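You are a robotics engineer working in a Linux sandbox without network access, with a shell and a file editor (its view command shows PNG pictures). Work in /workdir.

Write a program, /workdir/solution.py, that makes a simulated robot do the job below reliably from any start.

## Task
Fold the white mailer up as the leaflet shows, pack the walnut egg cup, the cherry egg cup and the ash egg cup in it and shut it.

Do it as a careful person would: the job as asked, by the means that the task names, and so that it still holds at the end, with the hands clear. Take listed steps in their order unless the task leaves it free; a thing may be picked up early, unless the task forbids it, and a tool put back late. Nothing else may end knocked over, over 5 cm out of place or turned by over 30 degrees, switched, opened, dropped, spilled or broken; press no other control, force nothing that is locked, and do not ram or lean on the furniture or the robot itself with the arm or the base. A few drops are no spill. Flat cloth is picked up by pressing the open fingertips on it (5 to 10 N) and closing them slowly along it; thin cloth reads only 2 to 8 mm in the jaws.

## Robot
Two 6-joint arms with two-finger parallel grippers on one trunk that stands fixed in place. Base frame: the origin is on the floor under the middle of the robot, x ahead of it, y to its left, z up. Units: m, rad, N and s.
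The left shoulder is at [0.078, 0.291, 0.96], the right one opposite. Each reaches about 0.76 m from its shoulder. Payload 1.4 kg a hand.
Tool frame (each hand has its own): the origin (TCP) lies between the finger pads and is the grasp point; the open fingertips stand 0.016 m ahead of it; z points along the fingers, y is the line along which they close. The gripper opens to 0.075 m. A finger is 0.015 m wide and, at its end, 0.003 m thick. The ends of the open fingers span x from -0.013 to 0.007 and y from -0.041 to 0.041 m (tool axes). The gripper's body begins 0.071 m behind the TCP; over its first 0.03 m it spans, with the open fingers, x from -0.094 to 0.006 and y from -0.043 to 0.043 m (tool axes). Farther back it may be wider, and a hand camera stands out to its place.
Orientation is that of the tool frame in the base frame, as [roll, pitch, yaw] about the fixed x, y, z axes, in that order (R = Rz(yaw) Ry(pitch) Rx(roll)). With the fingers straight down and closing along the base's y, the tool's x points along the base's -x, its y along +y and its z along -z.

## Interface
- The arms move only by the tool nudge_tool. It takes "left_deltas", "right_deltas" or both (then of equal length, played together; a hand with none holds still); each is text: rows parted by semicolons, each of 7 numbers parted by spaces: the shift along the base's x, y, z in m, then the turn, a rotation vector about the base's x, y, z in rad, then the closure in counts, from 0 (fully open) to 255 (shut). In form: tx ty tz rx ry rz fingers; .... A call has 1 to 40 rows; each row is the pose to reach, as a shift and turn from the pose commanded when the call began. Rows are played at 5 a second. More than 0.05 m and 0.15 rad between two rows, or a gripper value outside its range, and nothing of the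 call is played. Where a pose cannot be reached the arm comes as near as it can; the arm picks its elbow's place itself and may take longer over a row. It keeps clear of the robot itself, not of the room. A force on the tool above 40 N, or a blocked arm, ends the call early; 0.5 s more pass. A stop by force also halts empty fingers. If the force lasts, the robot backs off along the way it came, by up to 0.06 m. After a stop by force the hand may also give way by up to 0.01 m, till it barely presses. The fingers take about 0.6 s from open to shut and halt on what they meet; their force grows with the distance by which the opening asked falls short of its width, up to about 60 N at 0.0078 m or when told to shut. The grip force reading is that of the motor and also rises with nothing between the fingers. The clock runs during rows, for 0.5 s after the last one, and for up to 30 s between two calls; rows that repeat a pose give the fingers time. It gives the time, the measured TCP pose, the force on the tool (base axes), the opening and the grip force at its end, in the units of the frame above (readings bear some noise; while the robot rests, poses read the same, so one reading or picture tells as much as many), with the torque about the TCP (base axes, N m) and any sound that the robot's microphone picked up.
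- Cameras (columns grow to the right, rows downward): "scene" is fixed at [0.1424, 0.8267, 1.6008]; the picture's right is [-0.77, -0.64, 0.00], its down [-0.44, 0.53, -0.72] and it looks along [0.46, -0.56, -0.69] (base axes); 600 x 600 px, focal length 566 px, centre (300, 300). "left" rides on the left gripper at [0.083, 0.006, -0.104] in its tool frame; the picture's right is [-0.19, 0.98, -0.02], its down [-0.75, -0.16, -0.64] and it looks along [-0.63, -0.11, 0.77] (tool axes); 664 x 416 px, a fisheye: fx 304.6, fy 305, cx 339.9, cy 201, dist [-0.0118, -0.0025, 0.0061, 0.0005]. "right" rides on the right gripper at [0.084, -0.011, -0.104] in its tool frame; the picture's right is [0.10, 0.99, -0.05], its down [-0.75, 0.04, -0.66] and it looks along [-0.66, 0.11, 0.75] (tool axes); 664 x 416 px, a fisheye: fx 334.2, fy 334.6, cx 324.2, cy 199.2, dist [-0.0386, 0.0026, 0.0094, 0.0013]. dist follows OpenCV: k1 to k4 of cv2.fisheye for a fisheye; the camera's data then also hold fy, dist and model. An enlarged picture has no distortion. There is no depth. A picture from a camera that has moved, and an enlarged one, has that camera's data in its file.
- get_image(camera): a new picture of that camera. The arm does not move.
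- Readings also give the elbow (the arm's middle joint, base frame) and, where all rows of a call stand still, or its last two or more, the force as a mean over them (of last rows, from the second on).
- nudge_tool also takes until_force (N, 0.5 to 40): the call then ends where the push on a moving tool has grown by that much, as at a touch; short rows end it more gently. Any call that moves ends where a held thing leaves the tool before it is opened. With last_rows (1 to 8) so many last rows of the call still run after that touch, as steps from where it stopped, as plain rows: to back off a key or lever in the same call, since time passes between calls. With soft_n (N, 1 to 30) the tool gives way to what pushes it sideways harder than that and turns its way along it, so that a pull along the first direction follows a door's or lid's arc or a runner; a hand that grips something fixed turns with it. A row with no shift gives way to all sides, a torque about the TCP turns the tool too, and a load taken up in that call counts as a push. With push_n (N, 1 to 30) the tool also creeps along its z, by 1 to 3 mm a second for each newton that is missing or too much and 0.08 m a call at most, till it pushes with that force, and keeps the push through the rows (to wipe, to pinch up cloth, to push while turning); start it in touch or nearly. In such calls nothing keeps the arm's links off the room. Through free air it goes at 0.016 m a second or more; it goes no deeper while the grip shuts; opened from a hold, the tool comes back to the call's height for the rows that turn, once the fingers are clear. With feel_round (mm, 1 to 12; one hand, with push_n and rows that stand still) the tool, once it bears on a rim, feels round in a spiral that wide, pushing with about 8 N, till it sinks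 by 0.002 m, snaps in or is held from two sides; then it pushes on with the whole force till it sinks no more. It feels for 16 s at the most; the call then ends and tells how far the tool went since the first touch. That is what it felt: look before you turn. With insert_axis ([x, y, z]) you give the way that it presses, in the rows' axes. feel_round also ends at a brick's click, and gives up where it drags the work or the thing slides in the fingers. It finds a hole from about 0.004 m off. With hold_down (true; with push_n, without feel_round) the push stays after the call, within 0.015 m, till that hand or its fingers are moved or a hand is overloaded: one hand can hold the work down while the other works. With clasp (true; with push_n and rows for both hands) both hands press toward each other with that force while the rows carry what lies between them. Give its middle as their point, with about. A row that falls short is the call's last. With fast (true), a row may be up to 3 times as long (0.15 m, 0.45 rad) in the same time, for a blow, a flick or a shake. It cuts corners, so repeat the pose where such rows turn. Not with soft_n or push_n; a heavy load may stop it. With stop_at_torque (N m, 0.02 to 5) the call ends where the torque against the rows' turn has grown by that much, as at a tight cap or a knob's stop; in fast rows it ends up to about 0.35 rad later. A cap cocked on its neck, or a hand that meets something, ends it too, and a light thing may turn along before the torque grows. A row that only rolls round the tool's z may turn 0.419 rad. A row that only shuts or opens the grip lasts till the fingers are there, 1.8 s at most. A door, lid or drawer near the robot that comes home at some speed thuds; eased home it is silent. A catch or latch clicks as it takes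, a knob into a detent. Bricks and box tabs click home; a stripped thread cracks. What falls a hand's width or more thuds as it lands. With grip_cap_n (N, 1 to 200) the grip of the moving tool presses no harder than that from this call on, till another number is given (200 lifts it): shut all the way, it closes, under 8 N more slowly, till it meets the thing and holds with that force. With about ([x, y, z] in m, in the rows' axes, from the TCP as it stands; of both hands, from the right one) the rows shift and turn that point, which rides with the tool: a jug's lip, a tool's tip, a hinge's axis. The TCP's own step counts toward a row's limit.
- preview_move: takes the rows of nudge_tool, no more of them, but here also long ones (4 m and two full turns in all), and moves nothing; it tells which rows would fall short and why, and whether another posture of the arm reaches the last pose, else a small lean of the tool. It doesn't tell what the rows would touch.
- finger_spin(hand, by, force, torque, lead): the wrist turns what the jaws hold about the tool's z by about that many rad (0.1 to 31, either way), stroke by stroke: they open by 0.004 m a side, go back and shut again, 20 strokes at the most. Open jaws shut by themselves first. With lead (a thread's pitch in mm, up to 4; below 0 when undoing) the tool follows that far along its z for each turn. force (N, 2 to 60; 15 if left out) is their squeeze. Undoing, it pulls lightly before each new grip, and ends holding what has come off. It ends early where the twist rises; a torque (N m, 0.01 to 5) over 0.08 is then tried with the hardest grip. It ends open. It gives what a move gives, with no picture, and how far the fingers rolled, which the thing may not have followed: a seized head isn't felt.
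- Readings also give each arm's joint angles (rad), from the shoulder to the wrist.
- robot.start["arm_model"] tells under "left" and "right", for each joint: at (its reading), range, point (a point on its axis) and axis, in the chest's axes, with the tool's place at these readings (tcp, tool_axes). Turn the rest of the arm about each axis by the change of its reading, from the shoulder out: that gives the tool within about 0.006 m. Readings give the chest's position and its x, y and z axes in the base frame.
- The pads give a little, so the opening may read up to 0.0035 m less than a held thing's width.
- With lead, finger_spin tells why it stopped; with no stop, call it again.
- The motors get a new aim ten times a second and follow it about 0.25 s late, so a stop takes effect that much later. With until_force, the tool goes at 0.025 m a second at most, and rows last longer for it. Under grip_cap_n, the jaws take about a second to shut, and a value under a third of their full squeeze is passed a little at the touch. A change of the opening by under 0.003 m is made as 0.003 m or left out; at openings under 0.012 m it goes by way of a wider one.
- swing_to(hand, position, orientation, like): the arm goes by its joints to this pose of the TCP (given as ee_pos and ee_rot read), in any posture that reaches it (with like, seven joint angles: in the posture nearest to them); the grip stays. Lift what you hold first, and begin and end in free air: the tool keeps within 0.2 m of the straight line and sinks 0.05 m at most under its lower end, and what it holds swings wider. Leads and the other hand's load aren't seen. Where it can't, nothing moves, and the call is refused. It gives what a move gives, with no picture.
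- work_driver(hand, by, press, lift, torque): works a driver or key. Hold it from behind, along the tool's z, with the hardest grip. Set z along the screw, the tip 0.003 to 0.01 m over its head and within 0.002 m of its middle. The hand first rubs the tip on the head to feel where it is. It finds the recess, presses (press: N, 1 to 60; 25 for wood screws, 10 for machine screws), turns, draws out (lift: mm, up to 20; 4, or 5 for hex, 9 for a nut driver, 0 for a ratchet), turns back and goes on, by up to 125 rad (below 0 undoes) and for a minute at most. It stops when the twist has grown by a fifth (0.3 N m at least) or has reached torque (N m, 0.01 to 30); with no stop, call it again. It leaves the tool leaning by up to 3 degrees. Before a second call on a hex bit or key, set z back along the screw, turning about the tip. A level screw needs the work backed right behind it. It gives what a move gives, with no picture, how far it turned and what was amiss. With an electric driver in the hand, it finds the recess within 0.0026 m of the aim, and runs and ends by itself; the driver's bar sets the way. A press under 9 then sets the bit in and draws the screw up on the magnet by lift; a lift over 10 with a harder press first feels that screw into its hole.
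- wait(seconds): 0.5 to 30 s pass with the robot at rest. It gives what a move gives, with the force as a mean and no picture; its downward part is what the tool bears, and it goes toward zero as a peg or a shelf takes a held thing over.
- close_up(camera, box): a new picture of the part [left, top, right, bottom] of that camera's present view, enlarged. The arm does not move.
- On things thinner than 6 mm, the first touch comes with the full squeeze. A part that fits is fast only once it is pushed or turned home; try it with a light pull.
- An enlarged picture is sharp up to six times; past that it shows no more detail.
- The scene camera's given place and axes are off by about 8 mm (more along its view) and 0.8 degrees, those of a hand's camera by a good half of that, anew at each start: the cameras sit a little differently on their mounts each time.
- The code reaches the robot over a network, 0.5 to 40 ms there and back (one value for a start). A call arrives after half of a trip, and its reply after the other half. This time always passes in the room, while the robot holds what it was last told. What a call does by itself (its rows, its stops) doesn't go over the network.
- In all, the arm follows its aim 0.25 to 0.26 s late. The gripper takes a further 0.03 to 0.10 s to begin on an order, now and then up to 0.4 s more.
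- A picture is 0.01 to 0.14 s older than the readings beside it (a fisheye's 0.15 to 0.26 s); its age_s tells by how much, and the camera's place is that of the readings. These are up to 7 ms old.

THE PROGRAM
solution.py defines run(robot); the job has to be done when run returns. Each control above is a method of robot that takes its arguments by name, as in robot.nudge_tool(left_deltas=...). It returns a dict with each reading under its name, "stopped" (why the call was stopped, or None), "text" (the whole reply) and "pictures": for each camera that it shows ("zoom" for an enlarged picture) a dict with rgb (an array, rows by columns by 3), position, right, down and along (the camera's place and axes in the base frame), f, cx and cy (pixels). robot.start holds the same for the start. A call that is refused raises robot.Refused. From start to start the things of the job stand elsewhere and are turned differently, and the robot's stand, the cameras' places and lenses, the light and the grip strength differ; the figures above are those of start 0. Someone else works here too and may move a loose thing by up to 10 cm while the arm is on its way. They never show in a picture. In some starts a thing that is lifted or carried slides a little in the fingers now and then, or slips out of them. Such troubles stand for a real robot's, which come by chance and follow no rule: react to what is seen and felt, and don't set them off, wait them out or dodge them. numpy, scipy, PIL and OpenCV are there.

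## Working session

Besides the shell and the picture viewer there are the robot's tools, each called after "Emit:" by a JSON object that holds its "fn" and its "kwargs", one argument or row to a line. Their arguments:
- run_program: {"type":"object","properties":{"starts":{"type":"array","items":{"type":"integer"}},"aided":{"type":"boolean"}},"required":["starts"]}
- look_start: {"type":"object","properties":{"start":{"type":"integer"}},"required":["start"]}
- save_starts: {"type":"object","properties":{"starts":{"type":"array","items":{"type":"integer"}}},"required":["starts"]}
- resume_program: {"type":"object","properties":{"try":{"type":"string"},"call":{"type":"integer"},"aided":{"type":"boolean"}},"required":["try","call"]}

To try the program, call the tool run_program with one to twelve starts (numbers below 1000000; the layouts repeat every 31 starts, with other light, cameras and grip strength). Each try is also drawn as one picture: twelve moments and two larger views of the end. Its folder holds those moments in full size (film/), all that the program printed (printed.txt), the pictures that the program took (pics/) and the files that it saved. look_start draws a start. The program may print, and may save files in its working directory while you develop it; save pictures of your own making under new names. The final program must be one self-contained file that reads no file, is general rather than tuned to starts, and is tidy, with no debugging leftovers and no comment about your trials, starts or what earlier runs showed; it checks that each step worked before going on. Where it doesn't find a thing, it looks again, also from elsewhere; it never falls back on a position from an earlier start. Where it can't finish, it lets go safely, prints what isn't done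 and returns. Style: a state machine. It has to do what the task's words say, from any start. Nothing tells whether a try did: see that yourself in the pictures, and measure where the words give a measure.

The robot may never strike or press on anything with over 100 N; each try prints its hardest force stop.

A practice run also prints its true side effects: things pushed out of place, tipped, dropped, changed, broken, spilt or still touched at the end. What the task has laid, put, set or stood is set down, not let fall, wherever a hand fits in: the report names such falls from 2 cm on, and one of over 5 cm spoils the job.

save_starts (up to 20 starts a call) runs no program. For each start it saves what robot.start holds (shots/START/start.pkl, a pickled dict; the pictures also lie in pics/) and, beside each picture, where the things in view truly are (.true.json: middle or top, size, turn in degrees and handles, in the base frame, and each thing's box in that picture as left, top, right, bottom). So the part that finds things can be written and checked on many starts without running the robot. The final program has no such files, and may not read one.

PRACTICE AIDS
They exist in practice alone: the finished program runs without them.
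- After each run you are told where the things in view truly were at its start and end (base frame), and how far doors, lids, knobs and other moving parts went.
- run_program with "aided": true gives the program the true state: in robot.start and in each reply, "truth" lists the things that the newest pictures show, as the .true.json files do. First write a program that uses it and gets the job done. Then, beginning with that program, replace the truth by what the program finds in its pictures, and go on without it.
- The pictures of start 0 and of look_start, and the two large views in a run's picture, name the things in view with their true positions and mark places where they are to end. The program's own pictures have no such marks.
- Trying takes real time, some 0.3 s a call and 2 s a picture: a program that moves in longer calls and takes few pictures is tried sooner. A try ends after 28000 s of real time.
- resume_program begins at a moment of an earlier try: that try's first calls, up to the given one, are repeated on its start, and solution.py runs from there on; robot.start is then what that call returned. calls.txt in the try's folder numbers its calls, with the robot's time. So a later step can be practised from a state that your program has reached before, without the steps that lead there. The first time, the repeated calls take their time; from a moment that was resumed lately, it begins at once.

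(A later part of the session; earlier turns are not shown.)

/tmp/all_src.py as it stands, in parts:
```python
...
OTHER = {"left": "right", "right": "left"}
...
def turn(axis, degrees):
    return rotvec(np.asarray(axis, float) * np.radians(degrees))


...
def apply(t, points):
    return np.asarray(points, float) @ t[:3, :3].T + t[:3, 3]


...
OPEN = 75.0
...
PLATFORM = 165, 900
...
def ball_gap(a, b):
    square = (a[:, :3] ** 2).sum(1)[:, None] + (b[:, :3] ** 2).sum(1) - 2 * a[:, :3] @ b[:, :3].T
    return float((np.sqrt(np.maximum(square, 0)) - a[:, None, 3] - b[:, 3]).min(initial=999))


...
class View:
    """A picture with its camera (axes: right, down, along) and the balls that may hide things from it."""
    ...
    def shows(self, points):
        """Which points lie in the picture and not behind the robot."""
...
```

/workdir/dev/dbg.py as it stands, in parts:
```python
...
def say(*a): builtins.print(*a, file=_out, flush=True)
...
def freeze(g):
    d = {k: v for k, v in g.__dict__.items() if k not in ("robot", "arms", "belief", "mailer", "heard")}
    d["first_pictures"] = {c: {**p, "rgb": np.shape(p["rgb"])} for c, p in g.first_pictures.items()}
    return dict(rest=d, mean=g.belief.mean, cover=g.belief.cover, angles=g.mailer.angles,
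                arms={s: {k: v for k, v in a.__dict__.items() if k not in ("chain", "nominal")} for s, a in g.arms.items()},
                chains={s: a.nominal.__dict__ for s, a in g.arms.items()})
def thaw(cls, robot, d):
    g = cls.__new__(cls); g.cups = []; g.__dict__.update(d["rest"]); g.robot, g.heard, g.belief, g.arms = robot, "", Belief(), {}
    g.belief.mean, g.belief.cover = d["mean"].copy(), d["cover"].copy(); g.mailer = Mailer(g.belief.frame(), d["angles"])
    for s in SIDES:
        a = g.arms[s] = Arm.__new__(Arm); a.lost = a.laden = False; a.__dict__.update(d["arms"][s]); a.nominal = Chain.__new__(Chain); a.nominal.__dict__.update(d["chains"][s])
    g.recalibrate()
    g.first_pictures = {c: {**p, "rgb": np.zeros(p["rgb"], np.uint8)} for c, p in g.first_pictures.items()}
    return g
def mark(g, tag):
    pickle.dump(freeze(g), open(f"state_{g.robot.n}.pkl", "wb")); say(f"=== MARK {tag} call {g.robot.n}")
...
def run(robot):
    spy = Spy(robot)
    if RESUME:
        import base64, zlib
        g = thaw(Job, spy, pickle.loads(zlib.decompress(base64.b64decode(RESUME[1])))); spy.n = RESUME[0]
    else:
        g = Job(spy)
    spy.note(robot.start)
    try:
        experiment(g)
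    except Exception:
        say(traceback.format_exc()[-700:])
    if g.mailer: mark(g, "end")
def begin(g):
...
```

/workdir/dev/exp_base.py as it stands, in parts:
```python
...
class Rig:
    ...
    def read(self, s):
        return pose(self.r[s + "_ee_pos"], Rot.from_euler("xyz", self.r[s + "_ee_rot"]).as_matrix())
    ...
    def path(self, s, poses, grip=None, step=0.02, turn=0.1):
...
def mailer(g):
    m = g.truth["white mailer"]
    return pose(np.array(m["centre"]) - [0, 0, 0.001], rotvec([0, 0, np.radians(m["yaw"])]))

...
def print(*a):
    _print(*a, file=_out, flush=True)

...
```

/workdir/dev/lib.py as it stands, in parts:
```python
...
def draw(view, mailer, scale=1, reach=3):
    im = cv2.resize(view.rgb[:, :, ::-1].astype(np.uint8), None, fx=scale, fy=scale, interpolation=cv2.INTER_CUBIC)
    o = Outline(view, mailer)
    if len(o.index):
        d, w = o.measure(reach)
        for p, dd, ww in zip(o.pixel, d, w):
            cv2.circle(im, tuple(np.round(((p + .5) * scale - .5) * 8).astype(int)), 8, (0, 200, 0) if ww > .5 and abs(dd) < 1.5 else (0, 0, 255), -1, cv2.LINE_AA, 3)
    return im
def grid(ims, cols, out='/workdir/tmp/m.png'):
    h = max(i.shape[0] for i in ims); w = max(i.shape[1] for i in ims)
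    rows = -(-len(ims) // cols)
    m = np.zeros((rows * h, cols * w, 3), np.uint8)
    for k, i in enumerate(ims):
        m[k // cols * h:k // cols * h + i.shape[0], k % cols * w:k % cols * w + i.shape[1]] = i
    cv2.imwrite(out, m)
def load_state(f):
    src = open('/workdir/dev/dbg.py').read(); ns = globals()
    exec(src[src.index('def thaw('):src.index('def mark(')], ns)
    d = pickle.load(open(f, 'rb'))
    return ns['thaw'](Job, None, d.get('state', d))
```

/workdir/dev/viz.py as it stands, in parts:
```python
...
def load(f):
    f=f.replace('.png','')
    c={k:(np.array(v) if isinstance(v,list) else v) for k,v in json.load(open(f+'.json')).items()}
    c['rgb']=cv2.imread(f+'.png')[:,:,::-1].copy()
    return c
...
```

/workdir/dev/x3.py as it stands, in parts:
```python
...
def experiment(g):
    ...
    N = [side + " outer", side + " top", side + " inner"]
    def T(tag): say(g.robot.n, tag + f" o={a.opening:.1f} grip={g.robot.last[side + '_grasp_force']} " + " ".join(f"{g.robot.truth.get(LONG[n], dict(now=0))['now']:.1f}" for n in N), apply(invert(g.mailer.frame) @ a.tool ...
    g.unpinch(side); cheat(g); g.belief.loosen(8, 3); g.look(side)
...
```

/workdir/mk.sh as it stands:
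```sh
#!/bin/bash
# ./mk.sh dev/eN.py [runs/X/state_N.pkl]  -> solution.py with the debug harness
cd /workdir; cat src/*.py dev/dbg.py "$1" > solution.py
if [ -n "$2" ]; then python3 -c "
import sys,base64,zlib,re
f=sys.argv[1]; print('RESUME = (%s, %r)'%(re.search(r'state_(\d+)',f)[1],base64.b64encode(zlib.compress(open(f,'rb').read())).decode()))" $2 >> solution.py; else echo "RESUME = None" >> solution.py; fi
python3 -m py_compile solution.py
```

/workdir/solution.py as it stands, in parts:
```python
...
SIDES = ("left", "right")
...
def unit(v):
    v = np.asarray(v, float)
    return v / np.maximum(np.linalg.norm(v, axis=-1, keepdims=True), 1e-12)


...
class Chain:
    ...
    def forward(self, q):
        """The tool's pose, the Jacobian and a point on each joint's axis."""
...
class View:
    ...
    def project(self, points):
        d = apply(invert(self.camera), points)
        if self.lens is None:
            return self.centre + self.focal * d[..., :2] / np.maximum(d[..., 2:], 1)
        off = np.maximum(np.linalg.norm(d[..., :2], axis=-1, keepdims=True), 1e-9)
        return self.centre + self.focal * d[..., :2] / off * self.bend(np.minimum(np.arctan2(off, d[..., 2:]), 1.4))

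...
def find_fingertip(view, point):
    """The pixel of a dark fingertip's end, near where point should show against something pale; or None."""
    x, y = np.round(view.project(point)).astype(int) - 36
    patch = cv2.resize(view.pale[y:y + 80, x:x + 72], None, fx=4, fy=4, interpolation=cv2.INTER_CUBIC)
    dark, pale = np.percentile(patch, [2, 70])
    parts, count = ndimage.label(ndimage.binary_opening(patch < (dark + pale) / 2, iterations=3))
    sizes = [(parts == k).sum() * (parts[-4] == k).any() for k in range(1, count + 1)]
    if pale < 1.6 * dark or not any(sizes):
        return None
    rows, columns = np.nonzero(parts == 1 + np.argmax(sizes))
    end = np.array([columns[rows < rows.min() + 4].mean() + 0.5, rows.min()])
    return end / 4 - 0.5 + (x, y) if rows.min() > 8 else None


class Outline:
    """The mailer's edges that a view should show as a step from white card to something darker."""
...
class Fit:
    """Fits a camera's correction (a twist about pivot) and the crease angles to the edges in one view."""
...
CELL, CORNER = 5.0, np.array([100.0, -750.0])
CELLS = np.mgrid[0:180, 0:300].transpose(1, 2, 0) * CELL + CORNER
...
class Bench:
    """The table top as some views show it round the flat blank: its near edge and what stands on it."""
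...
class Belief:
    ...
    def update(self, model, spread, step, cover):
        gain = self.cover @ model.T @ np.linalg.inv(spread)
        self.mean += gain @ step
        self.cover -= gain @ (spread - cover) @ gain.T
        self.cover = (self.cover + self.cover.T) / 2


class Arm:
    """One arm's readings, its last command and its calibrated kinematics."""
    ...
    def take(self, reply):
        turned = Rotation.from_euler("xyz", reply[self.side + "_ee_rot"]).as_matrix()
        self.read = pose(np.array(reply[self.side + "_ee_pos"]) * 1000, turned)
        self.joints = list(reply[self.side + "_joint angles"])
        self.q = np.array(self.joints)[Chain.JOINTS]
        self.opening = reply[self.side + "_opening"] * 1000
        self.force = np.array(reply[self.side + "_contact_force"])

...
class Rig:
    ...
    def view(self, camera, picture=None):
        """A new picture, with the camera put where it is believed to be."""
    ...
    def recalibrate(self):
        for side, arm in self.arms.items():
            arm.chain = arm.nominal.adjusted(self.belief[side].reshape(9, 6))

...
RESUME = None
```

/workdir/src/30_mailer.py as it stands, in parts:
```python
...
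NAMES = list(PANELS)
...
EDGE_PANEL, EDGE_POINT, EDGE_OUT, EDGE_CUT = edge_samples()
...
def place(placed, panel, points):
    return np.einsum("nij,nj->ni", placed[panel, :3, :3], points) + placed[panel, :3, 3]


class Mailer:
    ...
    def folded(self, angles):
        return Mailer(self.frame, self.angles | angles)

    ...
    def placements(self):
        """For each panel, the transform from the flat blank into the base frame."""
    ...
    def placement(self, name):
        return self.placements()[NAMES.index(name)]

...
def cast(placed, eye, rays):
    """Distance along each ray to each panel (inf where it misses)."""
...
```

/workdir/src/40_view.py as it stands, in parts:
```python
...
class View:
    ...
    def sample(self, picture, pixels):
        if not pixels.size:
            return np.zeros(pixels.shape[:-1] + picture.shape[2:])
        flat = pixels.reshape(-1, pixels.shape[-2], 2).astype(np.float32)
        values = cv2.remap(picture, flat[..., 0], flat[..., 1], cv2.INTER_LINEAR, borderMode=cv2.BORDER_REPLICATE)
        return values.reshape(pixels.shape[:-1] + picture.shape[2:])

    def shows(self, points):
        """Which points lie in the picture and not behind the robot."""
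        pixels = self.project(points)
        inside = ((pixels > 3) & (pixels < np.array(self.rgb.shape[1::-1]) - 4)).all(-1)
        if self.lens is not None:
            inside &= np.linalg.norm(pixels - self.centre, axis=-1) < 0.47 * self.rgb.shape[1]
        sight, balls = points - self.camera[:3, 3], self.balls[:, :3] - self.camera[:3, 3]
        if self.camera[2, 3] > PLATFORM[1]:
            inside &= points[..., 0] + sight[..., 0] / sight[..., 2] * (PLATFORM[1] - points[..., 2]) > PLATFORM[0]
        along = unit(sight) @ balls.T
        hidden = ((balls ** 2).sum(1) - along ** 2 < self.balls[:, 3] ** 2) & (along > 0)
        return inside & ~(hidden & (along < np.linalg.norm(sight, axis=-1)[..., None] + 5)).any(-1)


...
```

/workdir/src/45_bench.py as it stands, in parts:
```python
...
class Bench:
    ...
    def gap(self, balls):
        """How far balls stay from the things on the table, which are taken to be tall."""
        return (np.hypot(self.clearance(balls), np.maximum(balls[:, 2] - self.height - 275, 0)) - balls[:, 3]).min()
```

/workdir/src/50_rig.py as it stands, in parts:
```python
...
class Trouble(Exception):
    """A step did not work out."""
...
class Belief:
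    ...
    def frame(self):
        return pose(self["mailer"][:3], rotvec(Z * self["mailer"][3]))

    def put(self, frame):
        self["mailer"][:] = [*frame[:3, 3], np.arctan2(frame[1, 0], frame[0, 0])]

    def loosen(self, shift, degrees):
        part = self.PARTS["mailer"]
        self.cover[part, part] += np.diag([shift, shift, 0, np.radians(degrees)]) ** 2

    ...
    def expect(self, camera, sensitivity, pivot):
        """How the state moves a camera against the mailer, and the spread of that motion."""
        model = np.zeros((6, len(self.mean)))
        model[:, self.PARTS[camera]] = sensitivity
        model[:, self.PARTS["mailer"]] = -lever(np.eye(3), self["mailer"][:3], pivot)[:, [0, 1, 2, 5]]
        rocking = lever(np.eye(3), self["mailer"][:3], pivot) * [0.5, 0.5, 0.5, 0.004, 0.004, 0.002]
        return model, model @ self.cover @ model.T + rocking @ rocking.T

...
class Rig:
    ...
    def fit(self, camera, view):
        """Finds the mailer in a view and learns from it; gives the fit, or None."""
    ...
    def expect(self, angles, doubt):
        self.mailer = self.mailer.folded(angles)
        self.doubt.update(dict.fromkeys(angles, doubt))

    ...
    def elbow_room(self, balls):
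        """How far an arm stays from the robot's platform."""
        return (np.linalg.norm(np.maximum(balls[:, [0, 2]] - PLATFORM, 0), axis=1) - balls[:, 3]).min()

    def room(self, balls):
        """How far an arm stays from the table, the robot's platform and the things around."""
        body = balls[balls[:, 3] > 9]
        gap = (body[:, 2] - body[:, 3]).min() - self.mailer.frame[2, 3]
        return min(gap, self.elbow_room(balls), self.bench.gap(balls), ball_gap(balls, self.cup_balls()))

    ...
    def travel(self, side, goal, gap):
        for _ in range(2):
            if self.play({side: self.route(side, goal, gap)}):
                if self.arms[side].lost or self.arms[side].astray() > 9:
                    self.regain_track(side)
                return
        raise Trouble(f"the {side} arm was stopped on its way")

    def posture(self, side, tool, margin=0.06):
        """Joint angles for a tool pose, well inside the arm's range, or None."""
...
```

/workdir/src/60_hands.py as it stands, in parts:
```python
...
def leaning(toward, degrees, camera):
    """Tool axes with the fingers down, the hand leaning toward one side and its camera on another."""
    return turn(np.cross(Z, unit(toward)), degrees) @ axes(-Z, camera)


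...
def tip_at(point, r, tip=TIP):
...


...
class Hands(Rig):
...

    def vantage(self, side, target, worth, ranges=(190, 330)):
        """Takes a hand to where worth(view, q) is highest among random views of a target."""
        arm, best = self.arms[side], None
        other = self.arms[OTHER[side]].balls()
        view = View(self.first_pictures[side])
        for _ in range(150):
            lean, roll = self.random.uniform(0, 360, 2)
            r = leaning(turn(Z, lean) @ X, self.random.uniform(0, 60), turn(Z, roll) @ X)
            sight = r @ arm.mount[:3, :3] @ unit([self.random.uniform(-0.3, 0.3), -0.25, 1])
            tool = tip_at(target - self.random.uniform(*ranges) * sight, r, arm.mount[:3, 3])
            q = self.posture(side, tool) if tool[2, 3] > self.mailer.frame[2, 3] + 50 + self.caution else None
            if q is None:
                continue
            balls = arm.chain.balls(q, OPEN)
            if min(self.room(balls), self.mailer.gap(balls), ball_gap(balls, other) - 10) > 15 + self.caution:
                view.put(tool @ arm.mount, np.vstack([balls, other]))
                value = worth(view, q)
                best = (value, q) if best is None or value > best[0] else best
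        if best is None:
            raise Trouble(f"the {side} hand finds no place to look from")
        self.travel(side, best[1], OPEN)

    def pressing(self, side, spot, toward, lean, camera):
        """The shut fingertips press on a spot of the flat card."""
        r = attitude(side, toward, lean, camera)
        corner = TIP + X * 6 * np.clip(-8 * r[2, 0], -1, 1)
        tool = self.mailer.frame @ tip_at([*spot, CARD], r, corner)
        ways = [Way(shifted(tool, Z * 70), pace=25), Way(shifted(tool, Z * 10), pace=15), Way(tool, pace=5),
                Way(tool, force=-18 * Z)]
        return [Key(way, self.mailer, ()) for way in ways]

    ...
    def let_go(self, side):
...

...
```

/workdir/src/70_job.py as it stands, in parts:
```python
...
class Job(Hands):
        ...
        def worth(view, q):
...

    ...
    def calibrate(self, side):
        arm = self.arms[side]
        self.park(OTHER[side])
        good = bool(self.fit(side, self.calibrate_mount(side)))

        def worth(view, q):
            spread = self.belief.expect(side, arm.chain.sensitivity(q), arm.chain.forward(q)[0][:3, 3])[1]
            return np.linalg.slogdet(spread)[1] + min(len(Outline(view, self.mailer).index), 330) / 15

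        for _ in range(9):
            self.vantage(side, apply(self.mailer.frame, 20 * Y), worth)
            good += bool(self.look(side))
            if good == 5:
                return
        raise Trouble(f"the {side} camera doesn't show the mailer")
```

View /workdir/tmp/m.png

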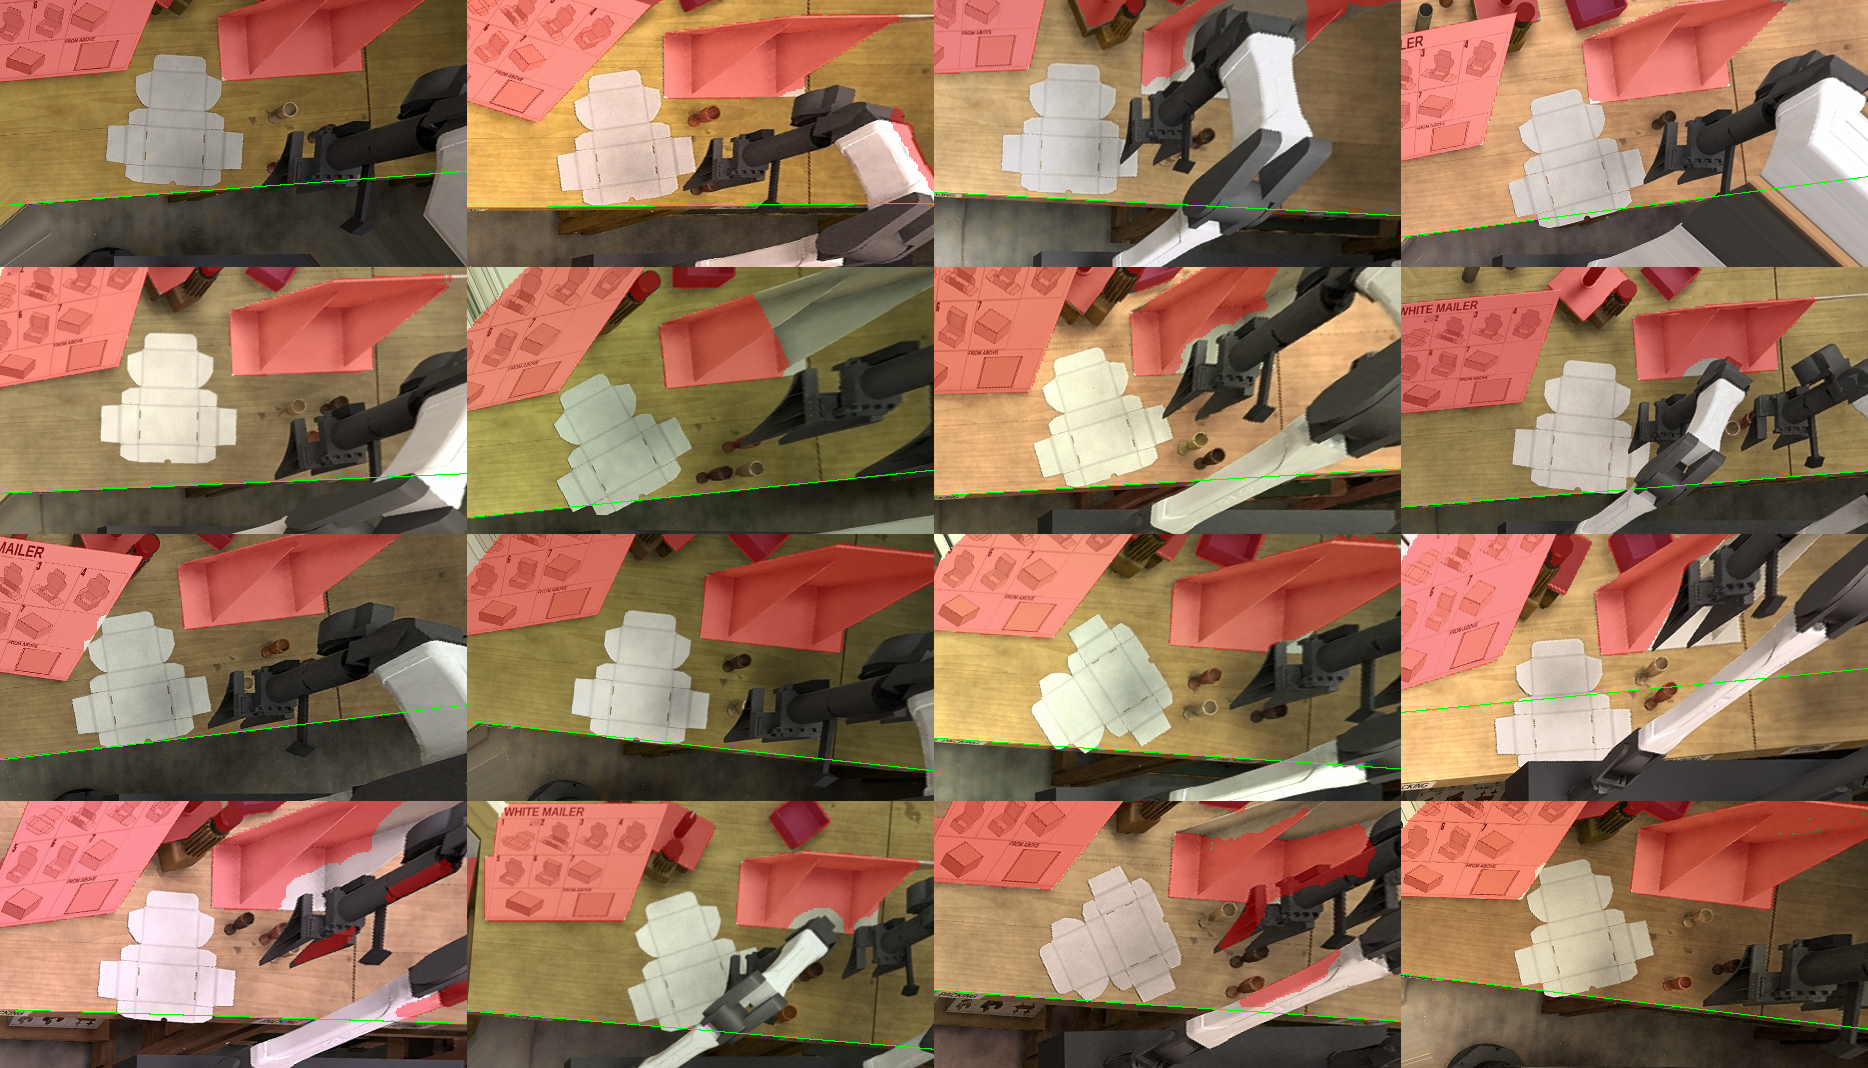

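```bash
cd /workdir && python3 - <<'E'
p='dev/dbg.py'; s=open(p).read()
s=s.replace('''if k not in ("robot", "arms", "belief", "mailer", "heard")}''','''if k not in ("robot", "arms", "belief", "mailer", "heard", "bench", "album")}
    d["bench"] = g.bench and {k: v for k, v in g.bench.__dict__.items() if k != "free"}''')
s=s.replace('''    g.recalibrate()
    g.first''','''    b = g.bench = Bench.__new__(Bench); g.album = []
    b.__dict__.update(d["rest"].get("bench") or dict(height=746., point=np.array([275., 0, 746]), inward=unit([1, -.08, 0]), taken=(CELLS[..., 0] > 590) & (np.abs(CELLS[..., 1] - 70) > 165)))
    b.free = ndimage.distance_transform_edt(~b.taken) * CELL
    g.recalibrate()
    g.first''')
s=s.replace("say(traceback.format_exc()[-700:])","say('\\n'.join(l[:170] for l in traceback.format_exc().split('\\n') if '^^' not in l and '~~' not in l)[-900:])")
s=s.replace('''    if g.mailer: mark(g, "end")''','''    try: mark(g, "end")
    except Exception as e: say("no mark", e)''')
open(p,'w').write(s)
E
cat > dev/dry.py <<'E'
"""kinematic dry run of solution.py (debug build): python3 dev/dry.py [start|-] [chars]"""
import os, sys, pickle, base64, zlib, json
START = sys.argv[1] if len(sys.argv) > 1 else '-'
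os.makedirs('/tmp/dry' + START, exist_ok=True); os.chdir('/tmp/dry' + START)
__name__ = '<run_path>'
exec(compile(open('/workdir/solution.py').read(), '/workdir/solution.py', 'exec'))
class Fake:
    class Refused(Exception): pass
    def __init__(s):
        if RESUME:
            g = thaw(Job, None, pickle.loads(zlib.decompress(base64.b64decode(RESUME[1])))); s.a = g.arms; s.p = g.first_pictures; s.start = s.reply()
        else:
            s.start = pickle.load(open(f'/workdir/shots/{START}/start.pkl', 'rb')); s.a = {n: Arm(s.start, n) for n in SIDES}
            s.p = {c: {**p, "rgb": np.zeros_like(p["rgb"])} for c, p in s.start["pictures"].items()}
    def reply(s):
        r = dict(text="", stopped=None, pictures={**s.p, "zoom": s.p["scene"]})
        for n, a in s.a.items():
            t = a.nominal.forward(a.q)[0]
            r.update({n + "_ee_pos": t[:3, 3] / 1000, n + "_ee_rot": Rotation.from_matrix(t[:3, :3]).as_euler("xyz"), n + "_joint angles": np.insert(a.q, 2, 0), n + "_opening": max(a.gap, 1) / 1000, n + "_contact_force": np.zeros(3), n + "_grasp_force": 0})
        return r
    def nudge_tool(s, **k):
        for n, a in s.a.items():
            if n + "_deltas" in k: a.q, a.gap = G.arms[n].aim, G.arms[n].gap
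        return s.reply()
    def __getattr__(s, n): return lambda **k: s.reply()
_exp = experiment
def experiment(g):
    global G; G = g; _exp(g)
_solve = Fit.solve
def solve(f):
    if f.view.rgb.max() > 0: return _solve(f)
    o = Outline(f.view, f.mailer); f.found, f.panel = np.ones(len(o.index)), o.panel; f.cover = f.cover * 0.02
    return len(o.index) > 25
Fit.solve = solve
find_fingertip = lambda view, p: view.project(p)
_bench = Bench.__init__
Bench.__init__ = lambda b, views, *a: _bench(b, [v for v in views if v.rgb.max() > 0], *a)
ang = zoom = peek = overlay = lambda *a, **k: ""
DRY = True
if os.path.exists('/workdir/dev/dry_more.py'): exec(open('/workdir/dev/dry_more.py').read())
run(Fake()); print(open('out.txt').read()[-int(sys.argv[2] if len(sys.argv) > 2 else 1200):]); os.system('rm -f v*.pkl')
E
./mk.sh dev/y1.py; (python3 dev/dry.py 0 500 & python3 dev/dry.py 11 500; wait)
```

```text
te(s); say("mount", g.arms[s].mount[:3, 3])
  File "/workdir/solution.py", line 1302, in calibrate
    good = bool(self.fit(side, self.calibrate_mount(side)))
  File "/workdir/solution.py", line 1288, in calibrate_mount
    self.vantage(side, apply(self.mailer.frame, 60 * Y), worth, (230, 300))
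  File "/workdir/solution.py", line 1127, in vantage
    raise Trouble(f"the {side} hand finds no place to look from")
<run_path>.Trouble: the right hand finds no place to look from

=== MARK end call 15

te(s); say("mount", g.arms[s].mount[:3, 3])
  File "/workdir/solution.py", line 1302, in calibrate
    good = bool(self.fit(side, self.calibrate_mount(side)))
  File "/workdir/solution.py", line 1288, in calibrate_mount
    self.vantage(side, apply(self.mailer.frame, 60 * Y), worth, (230, 300))
  File "/workdir/solution.py", line 1127, in vantage
    raise Trouble(f"the {side} hand finds no place to look from")
<run_path>.Trouble: the right hand finds no place to look from

=== MARK end call 16
```

```bash
cd /workdir && python3 - <<'E'
p='src/60_hands.py'; s=open(p).read()
a=s.index("    def vantage("); b=s.index("    def pressing(")
s=s[:a]+'''    def vantage(self, side, target, worth, ranges=(190, 330), count=25):
        """Takes a hand to where worth(view, q) is highest among random views of a target."""
        self.let_go(side)
        arm, found = self.arms[side], []
        other = self.arms[OTHER[side]].balls()
        view = View(self.first_pictures[side])
        for _ in range(2500):
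            lean, roll = self.random.uniform(0, 360, 2)
            r = leaning(turn(Z, lean) @ X, self.random.uniform(0, 60), turn(Z, roll) @ X)
            sight = r @ arm.mount[:3, :3] @ unit([self.random.uniform(-0.4, 0.4), self.random.uniform(-0.3, 0.05), 1])
            tool = tip_at(target - self.random.uniform(*ranges) * sight, r, arm.mount[:3, 3])
            q = self.posture(side, tool) if tool[2, 3] > self.mailer.frame[2, 3] + 80 + self.caution else None
            if q is None:
                continue
            balls = arm.chain.balls(q, OPEN)
            if min(self.room(balls), self.mailer.gap(balls), ball_gap(balls, other) - 10) > 15 + self.caution:
                view.put(tool @ arm.mount, np.vstack([balls, other]))
                found.append((worth(view, q), q))
                if len(found) == count:
                    break
        if not found:
            raise Trouble(f"the {side} hand finds no place to look from")
        self.travel(side, max(found, key=lambda entry: entry[0])[1], OPEN)

'''+s[b:]
open(p,'w').write(s)
p='src/70_job.py'; s=open(p).read()
s=s.replace("self.vantage(side, apply(self.mailer.frame, 60 * Y), worth, (230, 300))","self.vantage(side, apply(self.mailer.frame, 20 * Y), worth, (230, 330), 50)")
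s=s.replace("apply(self.mailer.frame, 20 * Y), worth)","apply(self.mailer.frame, 20 * Y), worth, (200, 350))")
open(p,'w').write(s)
E
./mk.sh dev/y1.py; time (for i in 0 2 8 ; do python3 dev/dry.py $i 100; done & for i in 10 11 14; do python3 dev/dry.py $i 100; done; wait)
```

```text
to look from")
<run_path>.Trouble: the right hand finds no place to look from

=== MARK end call 19

ARK calibrated call 29
[37] look s 1.00x354 0.0s est=[510.3 142.7 757.9],32.8 
=== MARK end call 38

to look from")
<run_path>.Trouble: the right hand finds no place to look from

=== MARK end call 17

to look from")
<run_path>.Trouble: the right hand finds no place to look from

=== MARK end call 18

RK calibrated call 29
[37] look s 1.00x317 0.0s est=[356.  212.6 753.3],-85.8 
=== MARK end call 38

ARK calibrated call 26
[35] look s 1.00x319 0.0s est=[548.3 107.8 736. ],24.4 
=== MARK end call 36

real	0m54.234s
user	1m32.389s
sys	0m3.472s
```

```bash
cd /workdir && cat > tmp/f4.py <<'E'
exec(open('/workdir/dev/lib.py').read())
ims=[]
for i in (0,2,8):
    g=load_state(sorted(glob.glob(f'/tmp/dry{i}/state_*.pkl'),key=os.path.getmtime)[-1]); side='right'; arm=g.arms[side]; other=g.arms['left'].balls()
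    target=apply(g.mailer.frame,20*Y); out=[]
    for _ in range(3000):
        lean, roll = g.random.uniform(0, 360, 2)
        r = leaning(turn(Z, lean) @ X, g.random.uniform(0, 60), turn(Z, roll) @ X)
        sight = r @ arm.mount[:3, :3] @ unit([g.random.uniform(-0.4, 0.4), g.random.uniform(-0.3, 0.05), 1])
        tool = tip_at(target - g.random.uniform(230,330) * sight, r, arm.mount[:3, 3])
        q = g.posture(side, tool) if tool[2, 3] > g.mailer.frame[2, 3] + 80 + g.caution else None
        if q is None: continue
        b=arm.chain.balls(q,OPEN); out.append([g.bench.gap(b),g.elbow_room(b),g.mailer.gap(b),ball_gap(b,other)])
    print(i,len(out),np.max(out,0) if out else None, g.mailer.frame[:3,3])
    ims.append(np.dstack([g.bench.taken[::-1,::-1]*255]*3).astype(np.uint8))
grid(ims,3)
E
python3 tmp/f4.py
```

```text
0 28 [273.18  56.6  177.7  403.28] [507.38 176.1  730.05]
2 12 [311.41  55.34 150.69 289.83] [482.03 292.53 715.77]
8 23 [263.8   61.27 161.71 358.  ] [435.6  275.32 732.29]
```

```bash
cd /workdir && python3 - <<'E'
p='src/60_hands.py'; s=open(p).read()
s=s.replace('''        view = View(self.first_pictures[side])
        for _ in range(2500):
            lean, roll = self.random.uniform(0, 360, 2)
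            r = leaning(turn(Z, lean) @ X, self.random.uniform(0, 60), turn(Z, roll) @ X)
''','''        view, home = View(self.first_pictures[side]), (arm.chain.points[0] - target) * [1, 1, 0]
        for _ in range(2500):
            lean, roll = self.random.normal(0, 75, 2)
            r = leaning(turn(Z, lean) @ home, self.random.uniform(0, 60), turn(Z, roll) @ home)
''')
s=s.replace("if min(self.room(balls), self.mailer.gap(balls), ball_gap(balls, other) - 10) > 15 + self.caution:","if min(self.room(balls), min(self.mailer.gap(balls), ball_gap(balls, other) - 10) - self.caution) > 15:")
s=s.replace("self.mailer.frame[2, 3] + 80 + self.caution","self.mailer.frame[2, 3] + 75 + self.caution")
open(p,'w').write(s)
p='src/50_rig.py'; s=open(p).read()
s=s.replace("self.elbow_room(balls), self.bench.gap(balls), ball_gap","self.elbow_room(balls), self.bench.gap(balls) - self.caution, ball_gap")
open(p,'w').write(s)
E
./mk.sh dev/y1.py; time (for i in 0 2 ; do python3 dev/dry.py $i 100; done & for i in 8 5; do python3 dev/dry.py $i 100; done; wait)
```

```text
RK calibrated call 30
[38] look s 1.00x484 0.0s est=[507.4 176.1 730.1],-93.5 
=== MARK end call 39

RK calibrated call 29
[37] look s 1.00x307 0.0s est=[435.6 275.3 732.3],-80.2 
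=== MARK end call 38

RK calibrated call 30
[38] look s 1.00x356 0.0s est=[356.6 229.6 759. ],-61.7 
=== MARK end call 39

RK calibrated call 28
[36] look s 1.00x256 0.0s est=[482.  292.5 715.8],-92.5 
=== MARK end call 37

real	0m40.775s
user	1m16.579s
sys	0m2.065s
```

```bash
cd /workdir && for d in runs/0{25,27,28,31,32,34,35,36,37,38,39,40,41,42,43,44,45,46,47,48,49,50,51}_start13; do echo -n "${d:5:3}: "; grep -o '^\[[0-9]*\] look . [0-9.xA-Z]*' $d/out.txt | sed 's/look //; s/[][]//g; s/ //' | sed 's/ /:/; s/FAILED/F/; s/0\././' | tr '\n' ' '; echo; done
```

```text
025: 101r:.76x351 
027: 104r:.78x402 107r:.91x294 139l:F 
028: 142r:.91x323 150r:.73x331 
031: 162r:.67x337 170r:.66x404 175r:.63x253 183r:.66x389 191l:.77x376 199l:F 202l:F 210l:F 215r:.81x287 
032: 153r:.77x297 157l:.80x388 165l:.77x351 167l:.94x208 175l:.91x363 181l:.94x270 186r:.71x381 194r:.71x327 197r:.77x255 211r:.78x403 
034: 216r:.67x299 
035: 214r:.68x300 
036: 219l:.85x218 224l:.88x258 231r:.70x306 
037: 
038: 
039: 258r:.68x352 260r:.78x226 
040: 258r:.67x354 260r:.77x226 
041: 275l:.81x138 279l:F 
042: 
043: 267l:.64x275 273l:.80x290 
044: 304l:.69x356 
045: 319r:.77x292 324l:.61x305 329l:F 329l:F 334l:.78x155 343l:F 343l:.88x68 349l:.65x312 355r:.60x241 360r:F 360r:F 
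046: 318r:.70x264 323l:.74x320 328l:F 328l:F 332l:F 332l:F 339l:.65x215 345l:.73x310 351r:.64x311 356r:F 356r:F 362r:.74x206 369r:.66x252 
047: 374l:.68x326 380r:F 380r:F 387r:.64x325 390r:F 396r:.83x298 399r:.75x281 403r:.68x427 409r:.59x101 412r:.65x129 418r:F 424r:F 424r:F 427r:F 427r:F 431l:.92x213 
048: 430r:F 430r:F 436l:.79x192 
049: 
050: 431r:F 431r:F 434l:.78x187 
051: 
```

```bash
cd /workdir && cat >> dev/lib.py <<'E'
LONG = {"front": "front wall", "back": "back wall", "lid": "lid", "tuck": "tuck flap"}
for _s in SIDES: LONG.update({_s + " front ear": _s + " front ear", _s + " back ear": _s + " back ear", _s + " outer": _s + " outer wall", _s + " top": _s + " wall top", _s + " inner": _s + " inner wall", _s + " wing": _s + " lid wing"})
def short(n): return n if " " not in n else "".join(w[0] for w in n.split())
def unpack(d):
    v = View.__new__(View); v.__dict__.update(d); v.rgb = v.rgb.astype(np.float32)
    v.pale = cv2.GaussianBlur(0.7 * v.rgb[..., 2] + 0.3 * v.rgb[..., 1], (0, 0), 0.6); return v
def case(f):
    d = pickle.load(open(f, 'rb')); g = load_state(f)
    true = {n: d['truth'][LONG[n]]['now'] for n in NAMES[1:] if LONG[n] in d['truth'] and d['age'][LONG[n]] <= 1}
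    return g, d['camera'], unpack(d['view']), true, d['truth'].get('white mailer')
def label(im, t): cv2.putText(im, t, (4, 14), 0, 0.5, (0, 255, 255), 1, cv2.LINE_AA); return im
E
cat > tmp/f5.py <<'E'
exec(open('/workdir/dev/lib.py').read())
ims=[]
for c in "027/139l 031/199l 041/279l 045/329l 045/360r 046/328l 046/332l 046/356r 047/380r 047/390r 047/424r 050/431r".split():
    g,cam,v,true,box=case(f'runs/{c[:3]}_start13/v{c[4:]}.pkl')
    ims.append(label(draw(v,g.mailer.folded(true)),c+f" {box and box['tilt']}"))
grid(ims,3)
E
python3 tmp/f5.py
```

```text
(no output)
```

View /workdir/tmp/m.png

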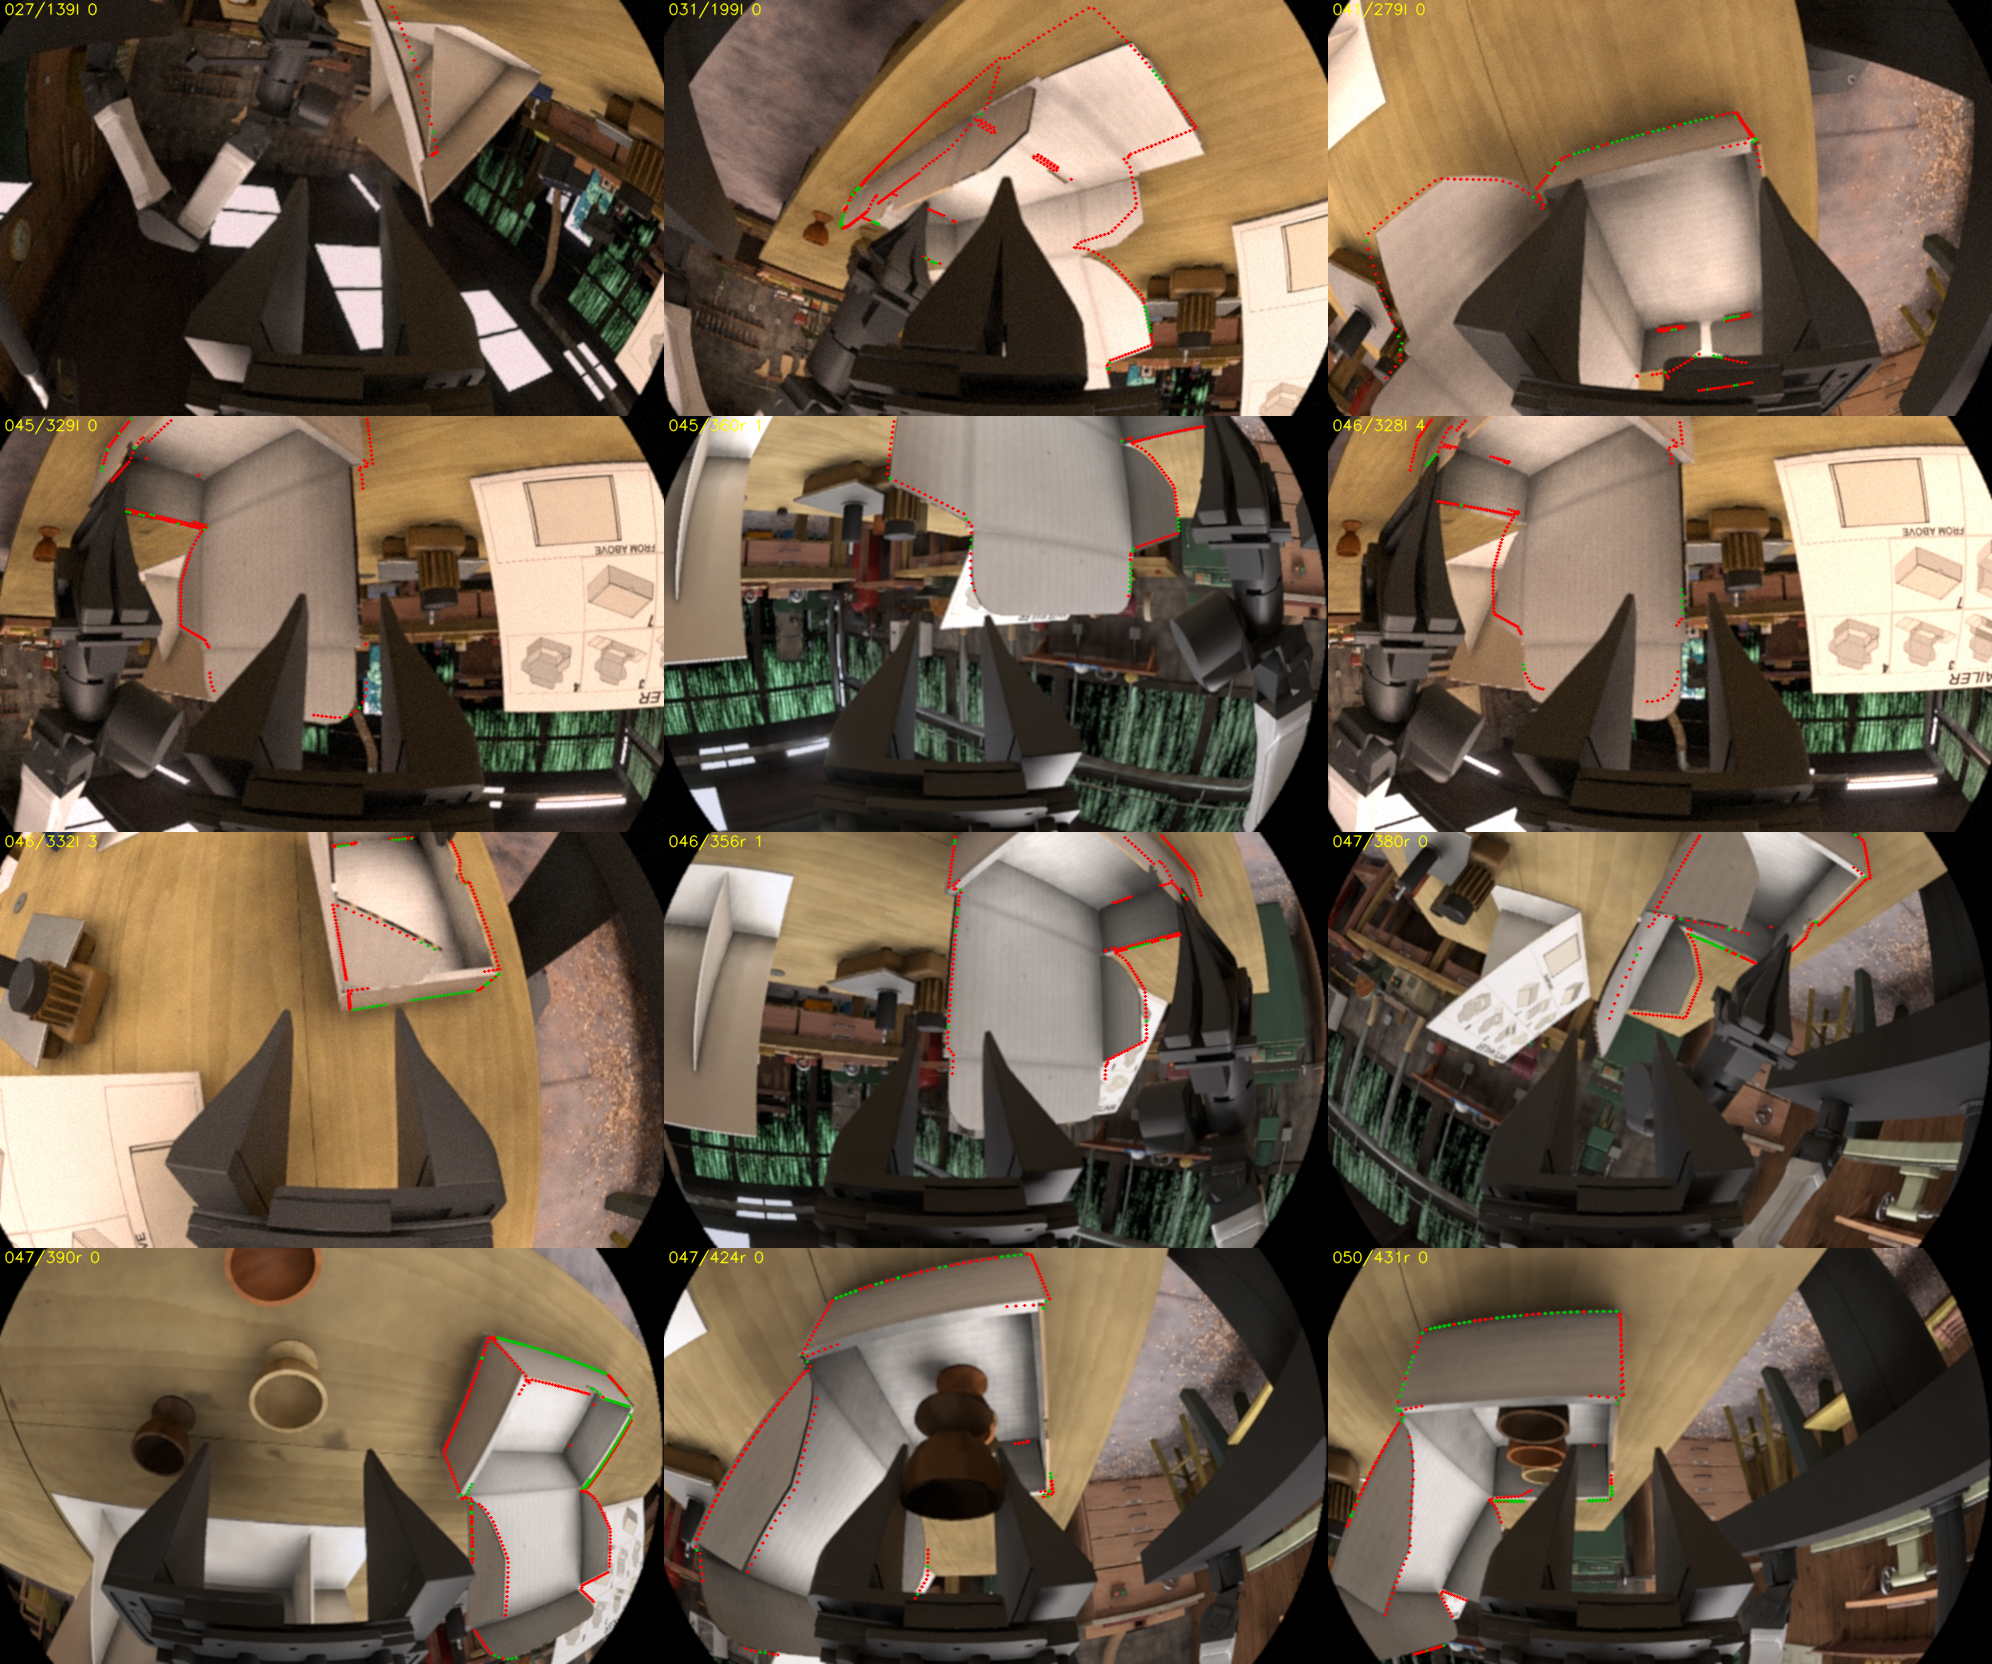

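```bash
cd /workdir && cat > tmp/f6.py <<'E'
exec(open('/workdir/dev/lib.py').read())
g,cam,v,true,box=case('runs/045_start13/v360r.pkl'); m=g.mailer.folded(true)
p=apply(m.placement('tuck'),[[0,274.5,.75],[-40,274.5,.75]]); print(v.project(p), v.shows(p), v.camera[:3,3], p)
E
python3 tmp/f6.py
```

```text
[[404.7  193.21]
 [438.86 192.83]] [False False] [ 297.37 -114.87  950.66] [[412.82  85.86 959.04]
 [403.87 124.84 959.04]]
```

```bash
cd /workdir && cat >> tmp/f6.py <<'E'
sight, balls = p - v.camera[:3, 3], v.balls[:, :3] - v.camera[:3, 3]
along = unit(sight) @ balls.T
hidden = ((balls ** 2).sum(1) - along ** 2 < v.balls[:, 3] ** 2) & (along > 0); print(hidden.any(1))
E
python3 tmp/f6.py | tail -1
```

```text
[False False]
```

```bash
cd /workdir && python3 - <<'E'
p='src/40_view.py'; s=open(p).read()
s=s.replace('''            inside &= points[..., 0] + sight[..., 0] / sight[..., 2] * (PLATFORM[1] - points[..., 2]) > PLATFORM[0]
''','''            share = np.maximum(PLATFORM[1] - points[..., 2], 0) / np.maximum(-sight[..., 2], 1)
            inside &= (points[..., 0] - share * sight[..., 0] > PLATFORM[0]) | (points[..., 1] - share * sight[..., 1] > 550)
''')
open(p,'w').write(s)
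E
cat > tmp/f7.py <<'E'
exec(open('/workdir/dev/lib.py').read())
rows=[]; ims=[]
for c in "032/165l 032/194r 032/211r 036/224l 036/231r 043/273l 044/304l 046/318r 046/339l 046/351r 046/369r 047/387r 047/403r 047/399r 047/412r".split():
    g,cam,v,true,box=case(f'runs/{c[:3]}_start13/v{c[4:]}.pkl'); g.expect(true,1); g.belief.loosen(3,1.5)
    if not g.fit(cam,v): print('fail',c); continue
    placed, eye = g.mailer.placements(), v.camera[:3, 3]; panel=EDGE_PANEL; turns = placed[panel, :3, :3]
    point = place(placed, panel, EDGE_POINT); out, normal = np.einsum("nij,nj->ni", turns, EDGE_OUT), turns[:, :, 2]
    along = np.cross(normal, out); sight, far = unit(point - eye), np.linalg.norm(point - eye, axis=1); facing = -(sight * normal).sum(1)
    aside = unit(np.cross(sight, along)); aside *= np.sign((aside * out).sum(1))[:, None]
    within = cast(placed, eye, unit(point - 1.2 * aside - eye)).min(0); B=cast(placed, eye, unit(point + 2 * aside - eye)); beyond=B.min(0); nb=placed[B.argmin(0),:3,2]
    nb=nb*np.sign(-(sight*nb).sum(1))[:,None]; na=normal*np.sign(facing)[:,None]
    keep = (np.abs(facing) > 0.12) & (np.abs(within - far) < 2 + 1.3 / np.maximum(np.abs(facing), 0.12)) & v.shows(point)
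    hit=point+sight*((g.mailer.frame[2,3]-point[:,2])/np.minimum(sight[:,2],-1e-3))[:,None]; table=(hit[:,0]>290)&(hit[:,0]<590)&(abs(hit[:,1])<800)
    cf=EDGE_CUT&((sight*out).sum(1)<-.25); free=np.isinf(beyond); diff=(na*nb).sum(1)<.8
    cls=np.select([free&table&cf,free&table,free,cf,EDGE_CUT&diff,EDGE_CUT,diff&((nb*aside).sum(1)>(na*aside).sum(1)),diff],range(8),8)
    P=point+np.where(EDGE_CUT[:,None],na,np.where(free[:,None],aside,na))*.75
    px=v.project(P); run=unit(v.project(P+.1*along)-px); ac=run[:,::-1]*(1,-1); ac*=np.sign((ac*(v.project(P+.1*aside)-px)).sum(1))[:,None]
    L=np.log(v.sample(cv2.GaussianBlur(v.rgb,(0,0),.6),px[:,None]+np.arange(-12,13)[:,None]*ac[:,None])+25)
    rows.append((cls[keep],L[keep],(na[:,2]-nb[:,2])[keep]))
cls,L,up=(np.concatenate(x) for x in zip(*rows))
D=L[:,:-2]-L[:,2:]
for k,n in enumerate("tableCut table freeOther cutface occlDiff occlSame convex concave flatcrease".split()):
    d=D[cls==k]; b=.7*d[...,2]+.3*d[...,1]; c=d[...,2]-d[...,0]; s=np.sign(up[cls==k])[:,None]
    f=lambda x:f"{np.percentile(x[:,10:13].max(1),[20,50]).round(2)}/{np.percentile(x[:,2:5].max(1),80):.2f}"
    print(n,len(d),'blue',f(b),'chroma',f(c),'abs',f(abs(b)),'up',f(b*s), 'prof',(np.median(L[cls==k][:,8:17,1]-L[cls==k][:,7:8,1],0)*100).round().astype(int))
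E
python3 tmp/f7.py
```

```text
tableCut 685 blue [0.11 0.32]/0.02 chroma [0.09 0.16]/0.01 abs [0.13 0.32]/0.03 up [-0.33 -0.11]/0.03 prof [  0   0  -1  -6 -16 -30 -33 -26 -19]
table 2319 blue [0.09 0.19]/0.04 chroma [0.08 0.13]/0.01 abs [0.11 0.21]/0.06 up [-0.21 -0.09]/0.01 prof [ -1  -1  -3  -8 -14 -19 -21 -21 -20]
freeOther 940 blue [0.02 0.38]/0.01 chroma [0.   0.05]/0.01 abs [0.19 0.42]/0.03 up [-0.18  0.22]/0.02 prof [  0   0  -2 -10 -26 -43 -50 -53 -52]
cutface 938 blue [-0.06  0.01]/0.02 chroma [-0.01  0.  ]/0.01 abs [0.04 0.16]/0.05 up [-0.    0.05]/0.03 prof [ 0  1  1  1  1  3  6 12 18]
occlDiff 958 blue [-0.14 -0.02]/0.06 chroma [-0.02 -0.  ]/0.01 abs [0.08 0.17]/0.06 up [0.01 0.15]/0.04 prof [-1 -2 -2 -2  0  5 13 18 22]
occlSame 397 blue [-0.01  0.03]/0.04 chroma [-0.  0.]/0.01 abs [0.02 0.08]/0.05 up [-0.    0.02]/0.04 prof [-1 -2 -4 -5 -5 -4 -1  1  3]
convex 1113 blue [-0.06  0.04]/0.03 chroma [-0.02  0.  ]/0.01 abs [0.09 0.21]/0.17 up [-0.01  0.15]/0.13 prof [ 1  1  3  6 11 12  9  0 -5]
concave 2199 blue [-0.09  0.03]/0.08 chroma [-0.    0.01]/0.01 abs [0.09 0.15]/0.09 up [-0.03  0.12]/0.06 prof [-3 -5 -8 -9 -8 -6 -3 -1  1]
flatcrease 3679 blue [-0.02  0.02]/0.03 chroma [-0.  0.]/0.01 abs [0.02 0.04]/0.04 up [-0.01  0.02]/0.03 prof [-1 -2 -4 -5 -6 -6 -5 -3 -1]
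```

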